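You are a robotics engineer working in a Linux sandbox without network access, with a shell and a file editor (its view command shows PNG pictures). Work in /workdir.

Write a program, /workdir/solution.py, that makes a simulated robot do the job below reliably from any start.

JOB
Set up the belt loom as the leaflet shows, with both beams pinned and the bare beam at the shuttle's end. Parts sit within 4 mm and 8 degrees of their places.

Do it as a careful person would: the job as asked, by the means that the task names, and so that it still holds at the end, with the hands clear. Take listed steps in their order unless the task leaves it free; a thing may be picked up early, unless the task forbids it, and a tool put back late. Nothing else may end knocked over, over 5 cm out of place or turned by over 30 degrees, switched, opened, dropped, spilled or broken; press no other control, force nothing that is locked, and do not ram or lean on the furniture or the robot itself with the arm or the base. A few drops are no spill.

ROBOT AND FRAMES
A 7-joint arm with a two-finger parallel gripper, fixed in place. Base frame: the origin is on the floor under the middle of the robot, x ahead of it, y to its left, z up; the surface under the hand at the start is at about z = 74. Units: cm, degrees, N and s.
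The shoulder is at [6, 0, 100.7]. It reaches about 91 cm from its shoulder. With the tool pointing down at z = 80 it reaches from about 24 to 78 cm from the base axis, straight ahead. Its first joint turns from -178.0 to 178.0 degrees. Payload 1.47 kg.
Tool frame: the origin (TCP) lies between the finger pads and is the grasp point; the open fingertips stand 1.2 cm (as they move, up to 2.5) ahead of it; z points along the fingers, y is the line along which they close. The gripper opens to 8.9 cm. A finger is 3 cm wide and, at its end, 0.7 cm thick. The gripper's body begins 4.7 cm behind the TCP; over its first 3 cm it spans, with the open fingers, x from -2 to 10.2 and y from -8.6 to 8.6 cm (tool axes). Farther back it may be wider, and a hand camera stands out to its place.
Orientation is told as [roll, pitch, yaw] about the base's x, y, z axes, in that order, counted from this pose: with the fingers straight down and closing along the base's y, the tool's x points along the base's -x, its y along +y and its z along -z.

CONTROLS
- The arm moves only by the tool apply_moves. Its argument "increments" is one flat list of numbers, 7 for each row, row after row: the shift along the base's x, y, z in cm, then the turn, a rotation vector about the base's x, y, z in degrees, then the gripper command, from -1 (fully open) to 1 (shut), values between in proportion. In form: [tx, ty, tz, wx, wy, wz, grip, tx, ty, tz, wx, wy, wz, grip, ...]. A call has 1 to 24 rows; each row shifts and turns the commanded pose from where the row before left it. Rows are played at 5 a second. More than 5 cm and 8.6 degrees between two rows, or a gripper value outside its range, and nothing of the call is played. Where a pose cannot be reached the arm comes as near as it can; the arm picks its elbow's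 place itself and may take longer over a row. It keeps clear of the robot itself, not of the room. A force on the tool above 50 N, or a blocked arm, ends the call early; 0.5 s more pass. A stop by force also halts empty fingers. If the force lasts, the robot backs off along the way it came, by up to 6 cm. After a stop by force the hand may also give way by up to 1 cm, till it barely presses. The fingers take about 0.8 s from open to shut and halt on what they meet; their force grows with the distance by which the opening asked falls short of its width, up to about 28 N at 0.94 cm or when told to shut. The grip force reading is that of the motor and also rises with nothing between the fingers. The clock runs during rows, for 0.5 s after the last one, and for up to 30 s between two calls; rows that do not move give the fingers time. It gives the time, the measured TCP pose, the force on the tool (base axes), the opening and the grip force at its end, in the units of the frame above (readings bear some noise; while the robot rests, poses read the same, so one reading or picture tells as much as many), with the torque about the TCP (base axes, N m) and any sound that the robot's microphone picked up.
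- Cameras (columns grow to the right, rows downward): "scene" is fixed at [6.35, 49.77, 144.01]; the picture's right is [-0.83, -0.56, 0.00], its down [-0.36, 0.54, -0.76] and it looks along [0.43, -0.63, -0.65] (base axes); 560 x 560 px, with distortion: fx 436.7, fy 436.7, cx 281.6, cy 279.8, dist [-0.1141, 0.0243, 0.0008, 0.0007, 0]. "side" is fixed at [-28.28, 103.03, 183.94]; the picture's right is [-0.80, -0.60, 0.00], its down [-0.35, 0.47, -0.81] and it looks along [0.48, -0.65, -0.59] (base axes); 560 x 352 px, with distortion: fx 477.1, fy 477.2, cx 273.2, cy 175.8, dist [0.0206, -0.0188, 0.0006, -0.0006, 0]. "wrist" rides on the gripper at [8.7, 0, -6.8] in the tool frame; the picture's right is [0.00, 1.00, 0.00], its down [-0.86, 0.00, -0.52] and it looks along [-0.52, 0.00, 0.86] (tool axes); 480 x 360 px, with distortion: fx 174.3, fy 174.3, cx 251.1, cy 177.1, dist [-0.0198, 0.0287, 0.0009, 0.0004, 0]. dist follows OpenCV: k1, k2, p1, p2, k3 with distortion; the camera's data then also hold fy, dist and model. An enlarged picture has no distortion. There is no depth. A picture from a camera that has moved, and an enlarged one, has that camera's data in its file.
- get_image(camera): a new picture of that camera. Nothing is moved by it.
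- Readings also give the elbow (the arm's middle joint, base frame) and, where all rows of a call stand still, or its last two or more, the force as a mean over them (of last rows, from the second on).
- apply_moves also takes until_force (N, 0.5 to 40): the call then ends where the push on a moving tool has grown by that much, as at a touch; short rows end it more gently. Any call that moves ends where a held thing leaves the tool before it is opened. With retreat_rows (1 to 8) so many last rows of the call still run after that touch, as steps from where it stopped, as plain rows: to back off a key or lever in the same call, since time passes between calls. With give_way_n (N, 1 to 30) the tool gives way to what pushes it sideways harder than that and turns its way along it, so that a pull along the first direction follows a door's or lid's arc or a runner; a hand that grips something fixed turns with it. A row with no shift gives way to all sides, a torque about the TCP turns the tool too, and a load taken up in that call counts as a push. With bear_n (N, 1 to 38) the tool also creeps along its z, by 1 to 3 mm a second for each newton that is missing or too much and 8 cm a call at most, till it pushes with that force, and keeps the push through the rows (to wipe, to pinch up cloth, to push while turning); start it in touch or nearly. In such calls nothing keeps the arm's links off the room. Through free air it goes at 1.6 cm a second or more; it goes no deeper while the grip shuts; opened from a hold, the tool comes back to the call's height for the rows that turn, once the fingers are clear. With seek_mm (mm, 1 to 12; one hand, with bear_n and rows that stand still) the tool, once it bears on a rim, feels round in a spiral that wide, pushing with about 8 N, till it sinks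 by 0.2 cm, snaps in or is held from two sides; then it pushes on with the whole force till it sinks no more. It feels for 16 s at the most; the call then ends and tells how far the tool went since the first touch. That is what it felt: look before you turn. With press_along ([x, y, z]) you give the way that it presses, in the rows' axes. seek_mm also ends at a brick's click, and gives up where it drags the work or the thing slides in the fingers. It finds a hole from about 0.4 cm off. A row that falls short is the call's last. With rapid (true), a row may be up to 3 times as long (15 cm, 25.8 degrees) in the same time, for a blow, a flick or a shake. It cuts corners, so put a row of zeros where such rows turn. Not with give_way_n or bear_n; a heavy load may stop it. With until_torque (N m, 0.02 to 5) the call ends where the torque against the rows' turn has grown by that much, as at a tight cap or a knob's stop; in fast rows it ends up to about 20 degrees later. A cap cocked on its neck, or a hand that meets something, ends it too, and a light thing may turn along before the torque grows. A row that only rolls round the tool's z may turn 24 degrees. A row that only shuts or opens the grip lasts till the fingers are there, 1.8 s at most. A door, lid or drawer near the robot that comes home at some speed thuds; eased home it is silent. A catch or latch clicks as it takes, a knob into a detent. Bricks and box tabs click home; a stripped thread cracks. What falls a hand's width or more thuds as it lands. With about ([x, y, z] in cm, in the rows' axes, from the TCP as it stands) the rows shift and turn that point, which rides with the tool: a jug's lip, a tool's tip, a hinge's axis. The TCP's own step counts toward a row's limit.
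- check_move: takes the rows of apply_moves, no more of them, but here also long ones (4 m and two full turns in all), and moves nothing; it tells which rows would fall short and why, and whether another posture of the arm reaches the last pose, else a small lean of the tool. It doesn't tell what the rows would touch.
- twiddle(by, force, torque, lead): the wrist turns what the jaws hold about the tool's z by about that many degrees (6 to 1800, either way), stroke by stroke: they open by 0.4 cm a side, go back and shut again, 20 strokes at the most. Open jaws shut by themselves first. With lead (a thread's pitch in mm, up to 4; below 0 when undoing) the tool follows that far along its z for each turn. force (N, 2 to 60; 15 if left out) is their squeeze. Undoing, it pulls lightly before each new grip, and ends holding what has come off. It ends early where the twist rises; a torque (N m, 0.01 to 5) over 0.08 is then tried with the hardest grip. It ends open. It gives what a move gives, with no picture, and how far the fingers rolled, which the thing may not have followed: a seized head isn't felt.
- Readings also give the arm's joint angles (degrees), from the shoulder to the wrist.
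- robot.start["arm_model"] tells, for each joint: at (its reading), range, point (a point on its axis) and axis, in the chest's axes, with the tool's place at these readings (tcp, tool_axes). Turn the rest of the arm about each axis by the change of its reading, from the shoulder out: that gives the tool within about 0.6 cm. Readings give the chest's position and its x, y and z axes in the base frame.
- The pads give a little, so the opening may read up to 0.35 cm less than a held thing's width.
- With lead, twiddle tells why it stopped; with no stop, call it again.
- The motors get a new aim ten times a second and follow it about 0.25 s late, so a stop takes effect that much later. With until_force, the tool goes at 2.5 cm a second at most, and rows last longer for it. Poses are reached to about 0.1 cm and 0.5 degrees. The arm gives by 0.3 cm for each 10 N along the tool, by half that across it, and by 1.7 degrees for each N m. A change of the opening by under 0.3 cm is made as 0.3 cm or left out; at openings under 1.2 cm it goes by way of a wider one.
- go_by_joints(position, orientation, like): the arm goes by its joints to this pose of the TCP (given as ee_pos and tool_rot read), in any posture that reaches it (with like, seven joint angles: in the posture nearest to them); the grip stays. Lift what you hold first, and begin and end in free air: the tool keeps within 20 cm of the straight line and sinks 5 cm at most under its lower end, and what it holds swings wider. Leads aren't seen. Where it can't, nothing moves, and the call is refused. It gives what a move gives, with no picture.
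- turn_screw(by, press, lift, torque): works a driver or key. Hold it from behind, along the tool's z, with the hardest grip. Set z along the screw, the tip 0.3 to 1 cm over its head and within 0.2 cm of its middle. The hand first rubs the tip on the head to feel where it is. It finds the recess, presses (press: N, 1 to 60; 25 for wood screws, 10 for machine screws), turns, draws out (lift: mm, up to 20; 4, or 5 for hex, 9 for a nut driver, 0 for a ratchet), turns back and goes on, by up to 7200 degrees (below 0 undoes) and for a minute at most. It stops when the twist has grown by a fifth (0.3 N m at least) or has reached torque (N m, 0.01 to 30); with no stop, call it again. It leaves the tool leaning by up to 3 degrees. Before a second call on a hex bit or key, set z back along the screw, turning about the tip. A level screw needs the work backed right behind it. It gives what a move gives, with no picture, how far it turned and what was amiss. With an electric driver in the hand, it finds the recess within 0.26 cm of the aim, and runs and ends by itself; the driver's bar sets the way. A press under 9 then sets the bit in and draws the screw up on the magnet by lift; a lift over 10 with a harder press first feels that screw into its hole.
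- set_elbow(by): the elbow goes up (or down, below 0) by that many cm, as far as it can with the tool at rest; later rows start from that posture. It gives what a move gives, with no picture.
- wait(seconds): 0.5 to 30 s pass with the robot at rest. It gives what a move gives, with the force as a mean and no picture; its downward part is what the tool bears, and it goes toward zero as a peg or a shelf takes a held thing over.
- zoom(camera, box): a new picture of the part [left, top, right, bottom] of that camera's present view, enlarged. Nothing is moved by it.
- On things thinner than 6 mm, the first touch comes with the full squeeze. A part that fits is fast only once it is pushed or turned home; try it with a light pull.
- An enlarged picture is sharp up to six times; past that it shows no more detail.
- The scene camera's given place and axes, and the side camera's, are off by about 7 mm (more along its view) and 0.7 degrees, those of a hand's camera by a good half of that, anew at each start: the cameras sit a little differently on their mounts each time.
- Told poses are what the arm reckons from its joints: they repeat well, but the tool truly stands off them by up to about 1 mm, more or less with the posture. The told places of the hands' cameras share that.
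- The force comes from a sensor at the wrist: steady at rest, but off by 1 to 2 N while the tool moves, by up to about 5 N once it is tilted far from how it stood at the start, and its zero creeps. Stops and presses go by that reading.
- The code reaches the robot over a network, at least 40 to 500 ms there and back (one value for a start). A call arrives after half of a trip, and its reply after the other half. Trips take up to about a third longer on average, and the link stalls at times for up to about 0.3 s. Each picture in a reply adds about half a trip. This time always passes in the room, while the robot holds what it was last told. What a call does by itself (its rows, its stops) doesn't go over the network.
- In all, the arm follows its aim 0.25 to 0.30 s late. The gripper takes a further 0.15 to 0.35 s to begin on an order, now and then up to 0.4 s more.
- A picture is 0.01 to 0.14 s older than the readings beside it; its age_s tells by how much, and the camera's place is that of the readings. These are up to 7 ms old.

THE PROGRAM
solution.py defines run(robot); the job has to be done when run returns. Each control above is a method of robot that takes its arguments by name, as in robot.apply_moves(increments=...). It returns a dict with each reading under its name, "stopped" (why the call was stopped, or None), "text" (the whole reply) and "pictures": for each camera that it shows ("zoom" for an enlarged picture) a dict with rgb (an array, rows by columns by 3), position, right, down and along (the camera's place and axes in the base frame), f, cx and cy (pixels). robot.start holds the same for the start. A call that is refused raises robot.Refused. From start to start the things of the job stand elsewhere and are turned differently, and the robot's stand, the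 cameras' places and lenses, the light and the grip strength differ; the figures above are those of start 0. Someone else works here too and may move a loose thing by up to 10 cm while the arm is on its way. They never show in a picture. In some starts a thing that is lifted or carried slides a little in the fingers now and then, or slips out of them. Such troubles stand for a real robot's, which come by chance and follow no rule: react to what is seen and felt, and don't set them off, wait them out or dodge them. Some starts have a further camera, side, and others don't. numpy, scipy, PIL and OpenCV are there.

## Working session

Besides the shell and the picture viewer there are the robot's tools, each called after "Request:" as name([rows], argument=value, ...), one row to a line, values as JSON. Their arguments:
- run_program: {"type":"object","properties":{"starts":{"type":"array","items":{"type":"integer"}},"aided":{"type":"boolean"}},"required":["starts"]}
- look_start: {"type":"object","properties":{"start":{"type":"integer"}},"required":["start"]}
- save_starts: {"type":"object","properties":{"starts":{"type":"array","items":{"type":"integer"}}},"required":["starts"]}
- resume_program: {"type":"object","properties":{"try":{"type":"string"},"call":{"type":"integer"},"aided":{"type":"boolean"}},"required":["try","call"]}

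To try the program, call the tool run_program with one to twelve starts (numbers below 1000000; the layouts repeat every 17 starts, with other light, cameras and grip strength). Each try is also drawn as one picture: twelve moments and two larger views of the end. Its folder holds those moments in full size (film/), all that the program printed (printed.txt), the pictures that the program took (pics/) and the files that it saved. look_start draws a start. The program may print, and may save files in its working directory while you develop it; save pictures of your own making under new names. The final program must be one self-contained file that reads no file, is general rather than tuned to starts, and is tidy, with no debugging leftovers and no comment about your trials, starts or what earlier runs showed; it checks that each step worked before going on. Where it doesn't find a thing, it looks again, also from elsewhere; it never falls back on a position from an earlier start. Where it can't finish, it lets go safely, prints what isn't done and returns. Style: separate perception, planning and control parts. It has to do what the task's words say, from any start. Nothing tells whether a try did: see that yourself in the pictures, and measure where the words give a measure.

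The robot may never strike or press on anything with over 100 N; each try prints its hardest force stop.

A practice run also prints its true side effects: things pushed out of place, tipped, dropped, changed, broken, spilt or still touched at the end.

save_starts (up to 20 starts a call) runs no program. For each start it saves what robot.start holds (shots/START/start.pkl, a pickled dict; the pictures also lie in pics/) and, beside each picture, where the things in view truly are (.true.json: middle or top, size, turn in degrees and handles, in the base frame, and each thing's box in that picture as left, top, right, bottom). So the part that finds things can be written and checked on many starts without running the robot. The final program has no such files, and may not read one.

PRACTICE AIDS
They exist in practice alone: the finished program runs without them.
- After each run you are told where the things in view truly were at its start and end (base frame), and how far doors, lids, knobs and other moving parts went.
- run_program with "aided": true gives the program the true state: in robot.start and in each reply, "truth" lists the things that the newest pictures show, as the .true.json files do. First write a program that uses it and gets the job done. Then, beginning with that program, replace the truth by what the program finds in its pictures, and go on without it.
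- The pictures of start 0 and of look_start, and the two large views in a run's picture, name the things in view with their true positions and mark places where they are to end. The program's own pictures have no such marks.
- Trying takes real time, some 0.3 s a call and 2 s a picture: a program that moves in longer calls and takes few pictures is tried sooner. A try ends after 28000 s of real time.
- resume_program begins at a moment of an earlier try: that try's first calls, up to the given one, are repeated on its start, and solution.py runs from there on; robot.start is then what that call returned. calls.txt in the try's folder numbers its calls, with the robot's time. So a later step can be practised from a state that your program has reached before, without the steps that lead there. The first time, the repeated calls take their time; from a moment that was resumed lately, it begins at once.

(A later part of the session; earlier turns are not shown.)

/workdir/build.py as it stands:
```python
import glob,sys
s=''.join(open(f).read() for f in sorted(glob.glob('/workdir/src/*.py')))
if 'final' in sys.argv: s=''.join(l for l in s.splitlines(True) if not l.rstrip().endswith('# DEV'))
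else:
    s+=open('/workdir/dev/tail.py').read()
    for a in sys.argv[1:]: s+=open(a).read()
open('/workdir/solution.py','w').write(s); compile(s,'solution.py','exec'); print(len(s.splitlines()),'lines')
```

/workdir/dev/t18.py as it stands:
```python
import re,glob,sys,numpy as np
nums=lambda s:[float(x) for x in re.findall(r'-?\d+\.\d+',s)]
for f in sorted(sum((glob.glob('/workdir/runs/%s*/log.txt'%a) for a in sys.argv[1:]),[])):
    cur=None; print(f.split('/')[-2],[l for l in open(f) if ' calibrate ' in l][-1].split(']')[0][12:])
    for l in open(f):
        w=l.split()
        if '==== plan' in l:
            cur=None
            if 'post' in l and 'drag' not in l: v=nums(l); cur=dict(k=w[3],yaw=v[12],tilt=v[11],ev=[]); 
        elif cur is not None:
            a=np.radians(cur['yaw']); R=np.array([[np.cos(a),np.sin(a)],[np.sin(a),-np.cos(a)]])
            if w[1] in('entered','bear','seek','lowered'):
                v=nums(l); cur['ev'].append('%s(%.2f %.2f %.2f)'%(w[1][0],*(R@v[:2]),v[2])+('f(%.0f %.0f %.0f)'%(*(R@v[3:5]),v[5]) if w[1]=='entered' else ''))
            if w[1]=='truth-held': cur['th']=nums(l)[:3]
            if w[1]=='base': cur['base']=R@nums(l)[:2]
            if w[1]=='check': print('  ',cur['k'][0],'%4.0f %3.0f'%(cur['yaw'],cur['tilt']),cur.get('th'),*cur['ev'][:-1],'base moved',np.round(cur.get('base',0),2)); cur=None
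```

```bash
cd /workdir && ls keep && (test -d keep/src_053 || cp -r src keep/src_053); python3 dev/t18.py 053 | tail -40; grep -h SETB runs/053_*/printed.txt | head -30
```

```text
solution_039.py
solution_050.py
solution_052.py
src_009
src_016
src_034
src_035
src_039
src_047
src_050
src_052
   t   -1   0 [0.17, 0.07, -0.1] e(0.05 0.03 1.09)f(0 -0 -1) base moved [-0.01  0.02]
   t   -1   0 [0.24, 0.13, -0.1] e(-0.02 -0.05 1.10)f(1 0 -0) base moved [0.   0.03]
053_start127  [-0.07 0.33 -0.04|-0.2 0.3 0.0
   s   -2  -0 [0.08, -0.1, -0.04] e(-0.01 0.06 1.12)f(-0 -0 -0) base moved [-0.02 -0.01]
   s   -2   0 [0.11, -0.05, -0.02] e(0.02 -0.07 1.30)f(-1 -0 2) b(0.00 0.00 0.31) b(0.00 0.00 -0.22) base moved [0.   0.01]
   s  178  -0 [-0.01, -0.02, -0.12] e(-0.04 0.00 1.08)f(-1 0 0) base moved [0.   0.02]
   s   -2  -0 [0.11, -0.0, -0.1] e(0.01 0.03 1.34)f(-2 -1 5) base moved [-0.01  0.02]
   t   -2   0 [0.11, -0.01, -0.14] e(-0.04 -0.07 1.09)f(-0 -0 -1) base moved [-0.01 -0.01]
   t   -2   0 [0.08, -0.04, -0.02] e(0.05 -0.04 1.10)f(-1 -0 -1) base moved [0.03 0.01]
053_start129  [-0.37 0.36 -0.26|-0.0 0.1 -0.2
   s  -67  10 [0.16, 0.03, -0.07] e(-0.02 -0.01 1.17)f(0 -0 -0) base moved [ 0.   -0.03]
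   s  -67  10 [0.14, 0.02, -0.04] e(0.02 -0.05 1.34)f(-2 -0 3) b(0.00 0.00 0.55) b(0.00 0.00 -0.05) base moved [ 0.02 -0.  ]
   s  -45   0 [0.1, -0.09, 0.06] base moved 0
   s  -67  45 [0.14, -0.07, -0.14] e(-0.09 -0.01 1.33)f(-1 -0 1) b(0.00 0.00 0.97) s(0.00 0.00 -0.33) base moved [-0.03 -0.06]
   s  -90 -15 [0.12, -0.03, 0.01] base moved 0
   s   23  45 [0.07, -0.01, -0.06] e(-0.12 0.06 1.13)f(-2 -0 1) base moved [0.02 0.04]
   t  113   0 [-0.04, 0.07, -0.01] e(-0.02 -0.05 1.23)f(-0 1 0) base moved [-0.03 -0.  ]
   t  -67  -0 [0.08, -0.02, -0.02] e(0.02 -0.05 1.08)f(0 0 -0) base moved [0.01 0.01]
053_start130  [-0.11 0.41 -0.82|-0.6 -0.1 -0.1
   s   -2  -0 [0.04, 0.01, -0.01] e(-0.02 0.00 1.14)f(0 1 -0) base moved [0.02 0.02]
   s   -1  -0 [0.03, 0.0, -0.05] e(0.02 -0.02 1.26)f(0 1 2) b(0.00 0.00 0.28) b(0.00 0.00 -0.33) base moved [ 0.01 -0.  ]
   s   -2   0 [0.09, -0.08, -0.1] e(-0.02 0.03 1.21)f(1 0 0) base moved [ 0.01 -0.02]
   s   -2  -0 [0.08, 0.01, -0.07] e(0.01 -0.02 1.15)f(1 1 0) base moved [ 0.03 -0.01]
   t   -2  -0 [0.04, 0.03, -0.03] e(-0.01 -0.01 1.20)f(1 1 -0) base moved [ 0.03 -0.01]
   t   -2  10 [0.06, -0.03, -0.08] e(0.00 0.03 1.11)f(1 1 0) base moved [0.02 0.03]
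053_start132  [0.29 -0.07 0.38|-0.1 -0.1 -0.3
   s -114   0 [0.01, -0.04, 0.01] e(0.04 0.02 1.14)f(-1 0 0) base moved [-0.03 -0.01]
   s -114   0 [0.02, 0.03, 0.0] e(0.00 0.00 1.09)f(-0 -0 -0) base moved [-0.02 -0.  ]
   s   66  -0 [0.13, -0.03, -0.01] e(-0.03 -0.01 1.16)f(0 1 -0) base moved [-0.02 -0.01]
   s   66 -20 [0.05, -0.08, 0.02] e(0.03 -0.00 1.12)f(-0 0 -1) base moved [0.01 0.01]
   t   66   0 [0.05, -0.07, -0.04] e(-0.05 0.02 1.11)f(0 -1 0) base moved [ 0.01 -0.  ]
   t -114  -0 [-0.05, -0.03, -0.01] e(-0.03 -0.02 1.18)f(-0 0 -1) base moved [-0.02 -0.  ]
053_start133  [-0.09 -0.26 -0.35|0.0 0.2 0.3
   s  -83  -0 [0.01, -0.01, -0.09] e(-0.01 -0.04 1.08)f(-2 0 -0) base moved [0.01 0.01]
   s   97  -0 [0.08, 0.04, -0.01] e(-0.03 0.03 1.09)f(-1 0 -0) base moved [0.01 0.  ]
   s  -83  10 [0.05, -0.05, -0.08] e(-0.03 0.02 1.19)f(-0 0 0) base moved [0.02 0.  ]
   s  -45   0 [0.0, 0.03, 0.07] base moved 0
   s    6  45 [0.02, -0.0, -0.1] e(0.14 0.05 1.32)f(3 0 4) base moved [0.02 0.02]
   t   96  -0 [0.06, 0.02, -0.06] e(0.05 0.01 1.29)f(-0 -2 4) b(0.00 0.00 0.35) b(0.00 0.00 -0.28) base moved [0.01 0.02]
   t  -84  -0 [0.07, -0.05, -0.07] e(0.01 -0.04 1.19)f(0 0 0) base moved [0.02 0.02]
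```

```bash
cd /workdir && python3 build.py final; grep -n "DEV\|note(\|show(" solution.py; awk 'length>120' solution.py | wc -l; wc -l solution.py; python3 -m py_compile solution.py && echo ok; python3 -m pyflakes solution.py 2>&1 | head
```

```text
2195 lines
0
2195 solution.py
ok
python3.13: No module named pyflakes
```

```bash
cd /workdir && cp solution.py keep/solution_054.py && sed -n 1,420p solution.py
```

```text
"""Sets up the belt loom in the leaflet's order.

Units are centimetres, degrees and newtons; a pose is a 4 x 4 matrix. The file has five parts:
geometry, the kit (shapes and places), perception, planning and control.
"""
import contextlib
import itertools
from collections import Counter, namedtuple
from functools import cached_property, lru_cache

import cv2
import numpy as np
from scipy import ndimage
from scipy.linalg import block_diag
from scipy.spatial.transform import Rotation


# ======================================================================================
# Geometry
# ======================================================================================

UP = np.array([0.0, 0.0, 1.0])


def frame(at=(0, 0, 0), turn=(0, 0, 0)):
    """The pose at a point, turned by a rotation vector."""
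    pose = np.eye(4)
    pose[:3, :3] = cv2.Rodrigues(np.radians(np.array(turn, float)))[0]
    pose[:3, 3] = at
    return pose


def yawed(angle):
    return frame(turn=(0, 0, angle))


def raised(pose, height):
    return frame((0, 0, height)) @ pose


def nudged(pose, step):
    """The pose shifted by step[:3] and turned about its own origin by step[3:]."""
    moved = frame(turn=step[3:]) @ pose
    moved[:3, 3] = pose[:3, 3] + step[:3]
    return moved


def difference(pose, other):
    """The step that nudges other onto pose."""
    turn = Rotation.from_matrix(pose[:3, :3] @ other[:3, :3].T).as_rotvec(degrees=True)
    return np.r_[pose[:3, 3] - other[:3, 3], turn]


def apart(pose, other):
    """How far apart two poses are, with ten degrees counted as one centimetre."""
    return length(difference(pose, other) * (1, 1, 1, 0.1, 0.1, 0.1))


def inverse(pose):
    back = np.eye(4)
    back[:3, :3] = pose[:3, :3].T
    back[:3, 3] = -pose[:3, 3] @ pose[:3, :3]
    return back


def carry(pose, points):
    return points @ pose[:3, :3].T + pose[:3, 3]


def length(vectors):
    return np.sqrt(np.einsum('...i,...i', vectors, vectors))


def unit(vectors):
    return vectors / np.maximum(length(vectors), 1e-12)[..., None]


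def rectangle(half_x, half_y, cut=0.0):
    if cut:
        half = [[half_x - cut, -half_y], [half_x, cut - half_y],
                [half_x, half_y - cut], [half_x - cut, half_y]]
    else:
        half = [[half_x, -half_y], [half_x, half_y]]
    return np.vstack([half, np.negative(half)]).astype(float)


def circle(radius):
    angles = np.linspace(0, 2 * np.pi, 24, endpoint=False)
    return 1.003 * radius * np.c_[np.cos(angles), np.sin(angles)]


class Solid:
    """A convex solid lofted through outlines, given as (height, outline) from bottom to top.

    Without a material it stands for the chamfered mouth of a hole, which only shows its rims.
    """

    def __init__(self, material, outlines, pose=np.eye(4)):
        self.material = material
        rings = np.array([carry(pose, np.c_[ring, np.full(len(ring), z)]) for z, ring in outlines])
        self.rings = rings
        self.corners = rings.reshape(-1, 3)
        following = np.roll(rings, -1, axis=1)
        sides = unit(np.cross(following[:-1] - rings[:-1], rings[1:] - rings[:-1]))
        cap = np.broadcast_to(pose[:3, 2], (1,) + rings.shape[1:])
        if material is None:
            faces = np.concatenate([-sides, cap])
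            edges = [[rings], [following], [faces], [faces]]
        else:
            faces = np.concatenate([-cap, sides, cap])
            edges = [[rings, rings[:-1]], [following, rings[1:]],
                     [faces[:-1], sides], [faces[1:], np.roll(sides, 1, axis=1)]]
        self.edges = [np.concatenate(column).reshape(-1, 3) for column in edges]
        self.normals = np.vstack([sides.reshape(-1, 3), -pose[:3, 2], pose[:3, 2]])
        anchors = np.vstack([rings[:-1].reshape(-1, 3), rings[0, 0], rings[-1, 0]])
        self.offsets = np.sum(self.normals * anchors, axis=1)
        self.centre = self.corners.mean(axis=0)
        self.radius = length(self.corners - self.centre).max()

    def hides(self, points, eye, skin=0.03):
        """Which of the points lie in the solid or behind it, as seen from the eye."""
        hidden = length(np.cross(unit(points - eye), self.centre - eye)) < self.radius
        if hidden.any():
            start = points[hidden] @ self.normals.T - self.offsets + skin
            end = self.normals @ eye - self.offsets + skin
            with np.errstate(all='ignore'):
                crossing = start / (start - end)
            enters = np.where(start > 0, np.where(end > 0, 2, crossing), 0).max(axis=1)
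            leaves = np.where((start <= 0) & (end > 0), crossing, 1).min(axis=1)
            hidden[hidden] = enters < leaves
        return hidden

    def gap(self, points):
        """How far outside the solid each point lies at the least."""
        return (points @ self.normals.T - self.offsets).max(axis=1)

    def skin(self, spacing):
        """Points spread over the surface."""
        def divided(start, end):
            count = int(np.ceil(length(end - start).max() / spacing))
            return np.linspace(start, end, count + 1)

        ends = [np.broadcast_to(ring.mean(axis=0), ring.shape) for ring in self.rings[[0, -1]]]
        rings = [ends[0], *self.rings, ends[1]]
        points = np.vstack([divided(ring, np.roll(ring, -1, axis=0)).reshape(-1, 3)
                            for lower, upper in zip(rings, rings[1:])
                            for ring in divided(lower, upper)])
        points = np.vstack([self.corners, points])
        cells = np.round(points / spacing).astype(int)
        return points[np.unique(cells, axis=0, return_index=True)[1]]


def box(material, x, y, z, pose=np.eye(4)):
    """A box between the given limits."""
    outline = rectangle(abs(x[1] - x[0]) / 2, abs(y[1] - y[0]) / 2) + [np.mean(x), np.mean(y)]
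    return Solid(material, [(min(z), outline), (max(z), outline)], pose)


def slab(material, half_x, half_y, half_z, cut=0.0, chamfer=0.1, at=(0, 0, 0), both_sides=False):
    """A block that is chamfered on top or on both sides and, if wanted, has its corners cut."""
    full = rectangle(half_x, half_y, cut)
    face = rectangle(half_x - chamfer, half_y - chamfer, cut and cut - 0.586 * chamfer)
    bottom = [(-half_z, face), (chamfer - half_z, full)] if both_sides else [(-half_z, full)]
    return Solid(material, [*bottom, (half_z - chamfer, full), (half_z, face)], frame(at))


def roller(material, radius, start, end, chamfer=0.0, height=0.0):
    """A cylinder along y."""
    start, end = sorted((start, end))
    rings = [(start + chamfer, circle(radius)), (end - chamfer, circle(radius))]
    if chamfer:
        rings = [(start, circle(radius - chamfer)), *rings, (end, circle(radius - chamfer))]
    return Solid(material, rings, frame((0, 0, height), (-90, 0, 0)))


def mouth(throat, rim, at, depth=0.12, turn=(0, 0, 0)):
    return Solid(None, [(-depth, throat), (0, rim)], frame(at, turn))


class Shape:
    """A union of convex solids, with points sampled along their edges."""

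    def __init__(self, solids, spacing=0.15):
        self.solids = [solid for solid in solids if solid.material is not None]
        self.corners = np.vstack([solid.corners for solid in self.solids])
        self.radius = length(self.corners).max()
        self.materials = {solid.material for solid in self.solids}
        start, end, left, right = map(np.vstack, zip(*(solid.edges for solid in solids)))
        counts = np.maximum(1, np.round(length(end - start) / spacing).astype(int))
        edge = np.repeat(np.arange(len(start)), counts)
        share = np.concatenate([(np.arange(count) + 0.5) / count for count in counts])
        self.points = start[edge] + share[:, None] * (end - start)[edge]
        self.spans = ((end - start) / counts[:, None])[edge]
        self.faces = left[edge], right[edge]
        self.on_rim = np.all(left == right, axis=1)[edge]
        self.crease = np.sqrt(np.clip(1 - np.sum(left * right, axis=1), 0, 1))[edge]
        self.crease[self.on_rim] = 1
        self.made_of = np.repeat([solid.material or 0 for solid in solids],
                                 [len(solid.edges[0]) for solid in solids])[edge]

    @cached_property
    def skin(self):
        """Points spread over the surface, and the material at each."""
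        skins = [solid.skin(0.4) for solid in self.solids]
        materials = [solid.material for solid in self.solids]
        return np.vstack(skins), np.repeat(materials, [len(skin) for skin in skins])

    def hides(self, points, eye):
        hidden = np.zeros(len(points), bool)
        for solid in self.solids:
            hidden[~hidden] = solid.hides(points[~hidden], eye)
        return hidden

    def gap(self, points):
        return np.min([solid.gap(points) for solid in self.solids], axis=0)

    def edges_seen_from(self, eye):
        """The edge points that show from the eye, and how plainly each should show (0 to 1)."""
        towards = unit(eye - self.points)
        left, right = (np.sum(towards * normals, axis=1) > 0 for normals in self.faces)
        plainness = np.where(left != right, 1.0, left * self.crease * (self.crease > 0.25))
        seen = np.flatnonzero(plainness)
        lifted = self.points[seen] + 0.6 * self.on_rim[seen, None] * towards[seen]
        seen = seen[~self.hides(lifted, eye)]
        return seen, plainness[seen]



# ======================================================================================
# The kit: what the things look like, how they rest, how they are held and where they go
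# ======================================================================================

TABLE_TOP = 74.0
FINGERTIP = 2.5
UPRIGHT = (0, 0, 0)
PAINT, OAK, WALNUT, GREY, WHITE, RED, GREEN, BRASS, ANY = (1 << bit for bit in range(9))


def post_shape(height, slot):
    def section(inner, outer):
        return rectangle((outer - inner) / 2, 1.1) + [(inner + outer) / 2, 0]

    top, full = height / 2, section(slot / 2, 1.24)
    prong = [(top - 2.2, full), (top - 0.3, full), (top, section(slot / 2 + 0.2, 1.16))]
    return Shape([box(OAK, (-1.24, 1.24), (-1.1, 1.1), (1.6 - top, top - 2.2)),
                  box(OAK, (-0.8, 0.8), (-0.8, 0.8), (-top, 1.6 - top)),
                  *(Solid(OAK, prong, yawed(side)) for side in (0, 180))])


def beam_shape(drum):
    solids = list(drum)
    for side in (-1, 1):
        solids += [roller(OAK, 0.6, side * 3.4, side * 6.2),
                   slab(OAK, 1.2, 1.4, 1.2, at=(0, side * 7.6, 0), both_sides=True),
                   mouth(circle(0.45), circle(0.6), (0, side * 7.8, 1.2), 0.15),
                   mouth(circle(0.45), circle(0.6), (0, side * 7.8, -1.2), 0.15, (0, 180, 0))]
    return Shape(solids)


def warp_drum():
    return [roller(RED, 1.12, -0.9, 0.9),
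            *(roller(material, 1.12, side * start, side * end) for side in (-1, 1)
              for material, start, end in ((ANY, 0.9, 2.15), (RED, 2.15, 3.4)))]


def rod_shape():
    return Shape([*(roller(OAK, 0.72, side * 6.2, side * 7.3, 0.15) for side in (-1, 1)),
                  *(roller(OAK, 0.4, side * 3.2, side * 6.2) for side in (-1, 1)),
                  roller(ANY, 0.72, -3.2, 3.2)])


def pin_shape():
    shaft = [(-4.3, circle(0.2)), (-3.9, circle(0.4)), (2.5, circle(0.4))]
    head = [(2.5, circle(0.8)), (3.9, circle(0.8)), (4.3, circle(0.6))]
    return Shape([Solid(BRASS, head), Solid(BRASS, shaft)])


def shuttle_shape():
    return Shape([roller(GREEN, 0.8, -2.8, 2.8, height=0.37),
                  slab(OAK, 1.4, 5.0, 0.9, 0.6, 0.2, (0, 0, -0.26), both_sides=True)])


def sockets(xs, ys):
    return [mouth(rectangle(0.835, 0.835), rectangle(0.952, 0.952), (x, y, 1.3))
            for x in xs for y in ys]


def base_shape():
    return Shape([slab(WALNUT, 16.5, 9.5, 1.3, 0.5),
                  *sockets((-13.5, -2.5, 13.5), (-4.8, 4.8)),
                  *(mouth(circle(0.49), circle(0.612), (x, -7.8, 1.3)) for x in (-13.5, 13.5)),
                  mouth(rectangle(1.49, 5.09, 0.65), rectangle(1.615, 5.22, 0.73), (5.5, 0, 1.3))])


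def leaflet_shape():
    return Shape([box(WHITE, (-21, 21), (-14.85, 14.85), (-0.03, 0.03), frame(turn=(60, 0, 0)))], 0.5)


class Kind:
    """A sort of thing.

    rests: the turns by which it may lie on a flat top, the handiest first.
    lookalikes: the turns of its own after which it looks nearly the same.
    symmetry: the smallest turns about its own y and z after which it looks just the same.
    """

    def __init__(self, name, shape, count=1, rests=(UPRIGHT,), lookalikes=(), symmetry=(360, 180)):
        self.name, self.shape, self.count = name, shape, count
        self.palette = sum(shape.materials - {ANY})
        self.rests = [frame(turn=turn) for turn in rests]
        self.lookalikes = np.array([frame(turn=turn) for turn in (UPRIGHT, *lookalikes)])
        self.twins = np.array([yawed(yaw) @ frame(turn=(0, roll, 0))
                               for yaw in range(0, 360, symmetry[1]) for roll in range(0, 360, symmetry[0])])

    def resting(self, turn, surface=TABLE_TOP):
        """The height of its middle where it lies on a surface, turned like that."""
        return surface - (self.shape.corners @ turn[2, :3]).min()

    def twin_nearest(self, pose, other):
        """Of the poses that look like this one, the one that is turned most like the other."""
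        twins = pose @ self.twins
        return twins[np.argmax(np.sum(twins[:, :3, :3] * other[:3, :3], axis=(1, 2)))]

    def mismatch(self, pose, other):
        """The distance and the angle between two poses of it."""
        step = difference(self.twin_nearest(pose, other), other)
        return length(step[:3]), length(step[3:])


def post_kind(name, height, slot, count):
    return Kind(name, post_shape(height, slot), count, [UPRIGHT, (90, 0, 0), (0, 90, 0)],
                [(0, 0, 90), (180, 0, 0), 180 * unit(np.array([1, 1, 0]))])


def beam_kind(name, drum):
    return Kind(name, beam_shape(drum), 1, [UPRIGHT, (0, 90, 0), (90, 0, 0)], [(0, 90, 0)], (180, 180))


BASE = Kind('loom base', base_shape(), lookalikes=[(0, 0, 180)], symmetry=(360, 360))
LEAFLET = Kind('leaflet', leaflet_shape(), symmetry=(360, 360))
POST_RACK = Kind('post rack', Shape([slab(GREY, 8.5, 5.5, 1.3, 0.2), *sockets((-6, 0, 6), (-3, 3))]))
PIN_RACK = Kind('pin rack', Shape([slab(GREY, 4.25, 8.5, 1.8, 0.2)]))
RED_BEAM = beam_kind('red warp beam', warp_drum())
BARE_BEAM = beam_kind('bare beam', [roller(OAK, 1.04, -3.4, 3.4, 0.15)])
SHUTTLE = Kind('shuttle', shuttle_shape(), 1, [UPRIGHT, (90, 0, 0), (0, 90, 0), (0, 152, 0)], [(0, 180, 0)])
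ROD = Kind('heddle rod', rod_shape(), 1, [UPRIGHT, (90, 0, 0)], symmetry=(3, 180))
TALL_POST = post_kind('tall post', 11.6, 0.92, 2)
SHORT_POST = post_kind('short post', 7.6, 1.32, 4)
PIN = Kind('pin', pin_shape(), 2, [(86.5, 0, 0)], symmetry=(360, 3))
POSTS = (TALL_POST, SHORT_POST)
BEAMS = (RED_BEAM, BARE_BEAM)
STANDS = (BASE, POST_RACK, PIN_RACK)
PARTS = (*BEAMS, SHUTTLE, ROD, *POSTS, PIN)
KINDS = (BASE, LEAFLET, POST_RACK, PIN_RACK, *PARTS)

# A place that a stand has for a part, in the stand's frame.
Berth = namedtuple('Berth', 'stand kind pose')
LOOM = [Berth(BASE, SHUTTLE, frame((5.5, 0, 1.86))),
        *(Berth(BASE, SHORT_POST, frame((x, y, 3.5))) for x in (-13.5, 13.5) for y in (-4.8, 4.8)),
        *(Berth(BASE, TALL_POST, frame((-2.5, y, 5.5))) for y in (-4.8, 4.8)),
        Berth(BASE, RED_BEAM, frame((-13.5, 0, 5.7))),
        Berth(BASE, BARE_BEAM, frame((13.5, 0, 5.7))),
        *(Berth(BASE, PIN, frame((x, -7.8, 4.4))) for x in (-13.5, 13.5)),
        Berth(BASE, ROD, frame((-2.5, 0, 9.5)))]
RACKED = [*(Berth(POST_RACK, kind, frame((x, y, z), (0, 0, yaw)))
            for kind, z in ((SHORT_POST, 3.5), (TALL_POST, 5.5))
            for x in (-6, 0, 6) for y in (-3, 3) for yaw in (0, 90)),
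          *(Berth(PIN_RACK, PIN, frame((x, y, 3.1))) for x in (-2.5, 2.5) for y in (-3, 3)),
          *(Berth(PIN_RACK, ROD, frame((x, 0, 2.15))) for x in (-1.5, 1.5))]

# How far off its seat a part that is home may be seen: along and about the seat's axes.
# A beam may be rolled, as its pin rights it.
PLAY = {SHUTTLE: (0.25, 0.25, 0.22, 2.5, 5, 3),
        **dict.fromkeys(POSTS, (0.3, 0.3, 0.35, 4, 4, 6)),
        **dict.fromkeys(BEAMS, (0.3, 0.5, 0.25, 2.5, 24, 2)),
        PIN: (0.45, 0.45, 0.3, 5, 5, 5),
        ROD: (0.3, 0.5, 0.25, 3, 5, 3)}

# A width of a part that the fingers can span, with the best choices first.
#   places: where the pads may meet it (y and z in its own frame).
#   turns: the turns of the hand that span it (about z, then about y).
#   depths: how far the fingertips may reach past that place.
#   nips: further depths, each with how far off the pads' middle that place then lies.
Hold = namedtuple('Hold', 'width cost places turns depths nips', defaults=[()])
# How a part is held and put in.
#   tilts: how the hand may lean about the closing line.
#   entry: how far above its seat it first meets the loom.
#   aim: a shift along the tool's x, for a part that looks farther from the camera than it is.
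Handling = namedtuple('Handling', 'holds tilts entry aim', defaults=[0])
LAST_RESORT = 40
SLIGHT_TILTS = (0, 8, 16, 24, 32, 45, 58)
ALL_TILTS = (0, 10, 20, 30, 45, 60, 75, 90, 105, 120, 135)


def along(*places, height=0):
    return [(y, height) for y in places]


def spanning(spins=(90, 270), rolls=(0,)):
    return list(itertools.product(spins, rolls))


def shuttle_handling():
    places, depths = (0, 1.5, -1.5, 3, -3), (0.45, 0.1, -0.3)
    diagonal = Hold(3.13, 8, along(*places, height=-0.26), spanning(rolls=(-153, 153)), (0.7, 0.4, 0.1))
    return Handling([Hold(2.8, 0, along(*places), spanning(rolls=(0, 180)), depths),
                     Hold(2.3, 4, along(*places), spanning(rolls=(-90, 90)), depths), diagonal], ALL_TILTS, 0.6)


def post_handling(heights, span=None):
    places, depths = [(0, z) for z in heights], (1.3, 0.6, -0.2)
    holds = [Hold(2.48, 0, places, spanning(), depths), Hold(2.2, 4, places, spanning((0, 180)), depths)]
    if span:
        holds.append(Hold(span, LAST_RESORT, along(0), spanning(range(0, 360, 90), (-90, 90)), depths))
    return Handling(holds, ALL_TILTS, 1.5, -0.07)


def beam_handling(width):
    depths = (0.85, 0.4, 0.15)
    return Handling([Hold(width, 0, along(0, 1.8, -1.8), spanning(rolls=range(-135, 136, 15)), depths),
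```

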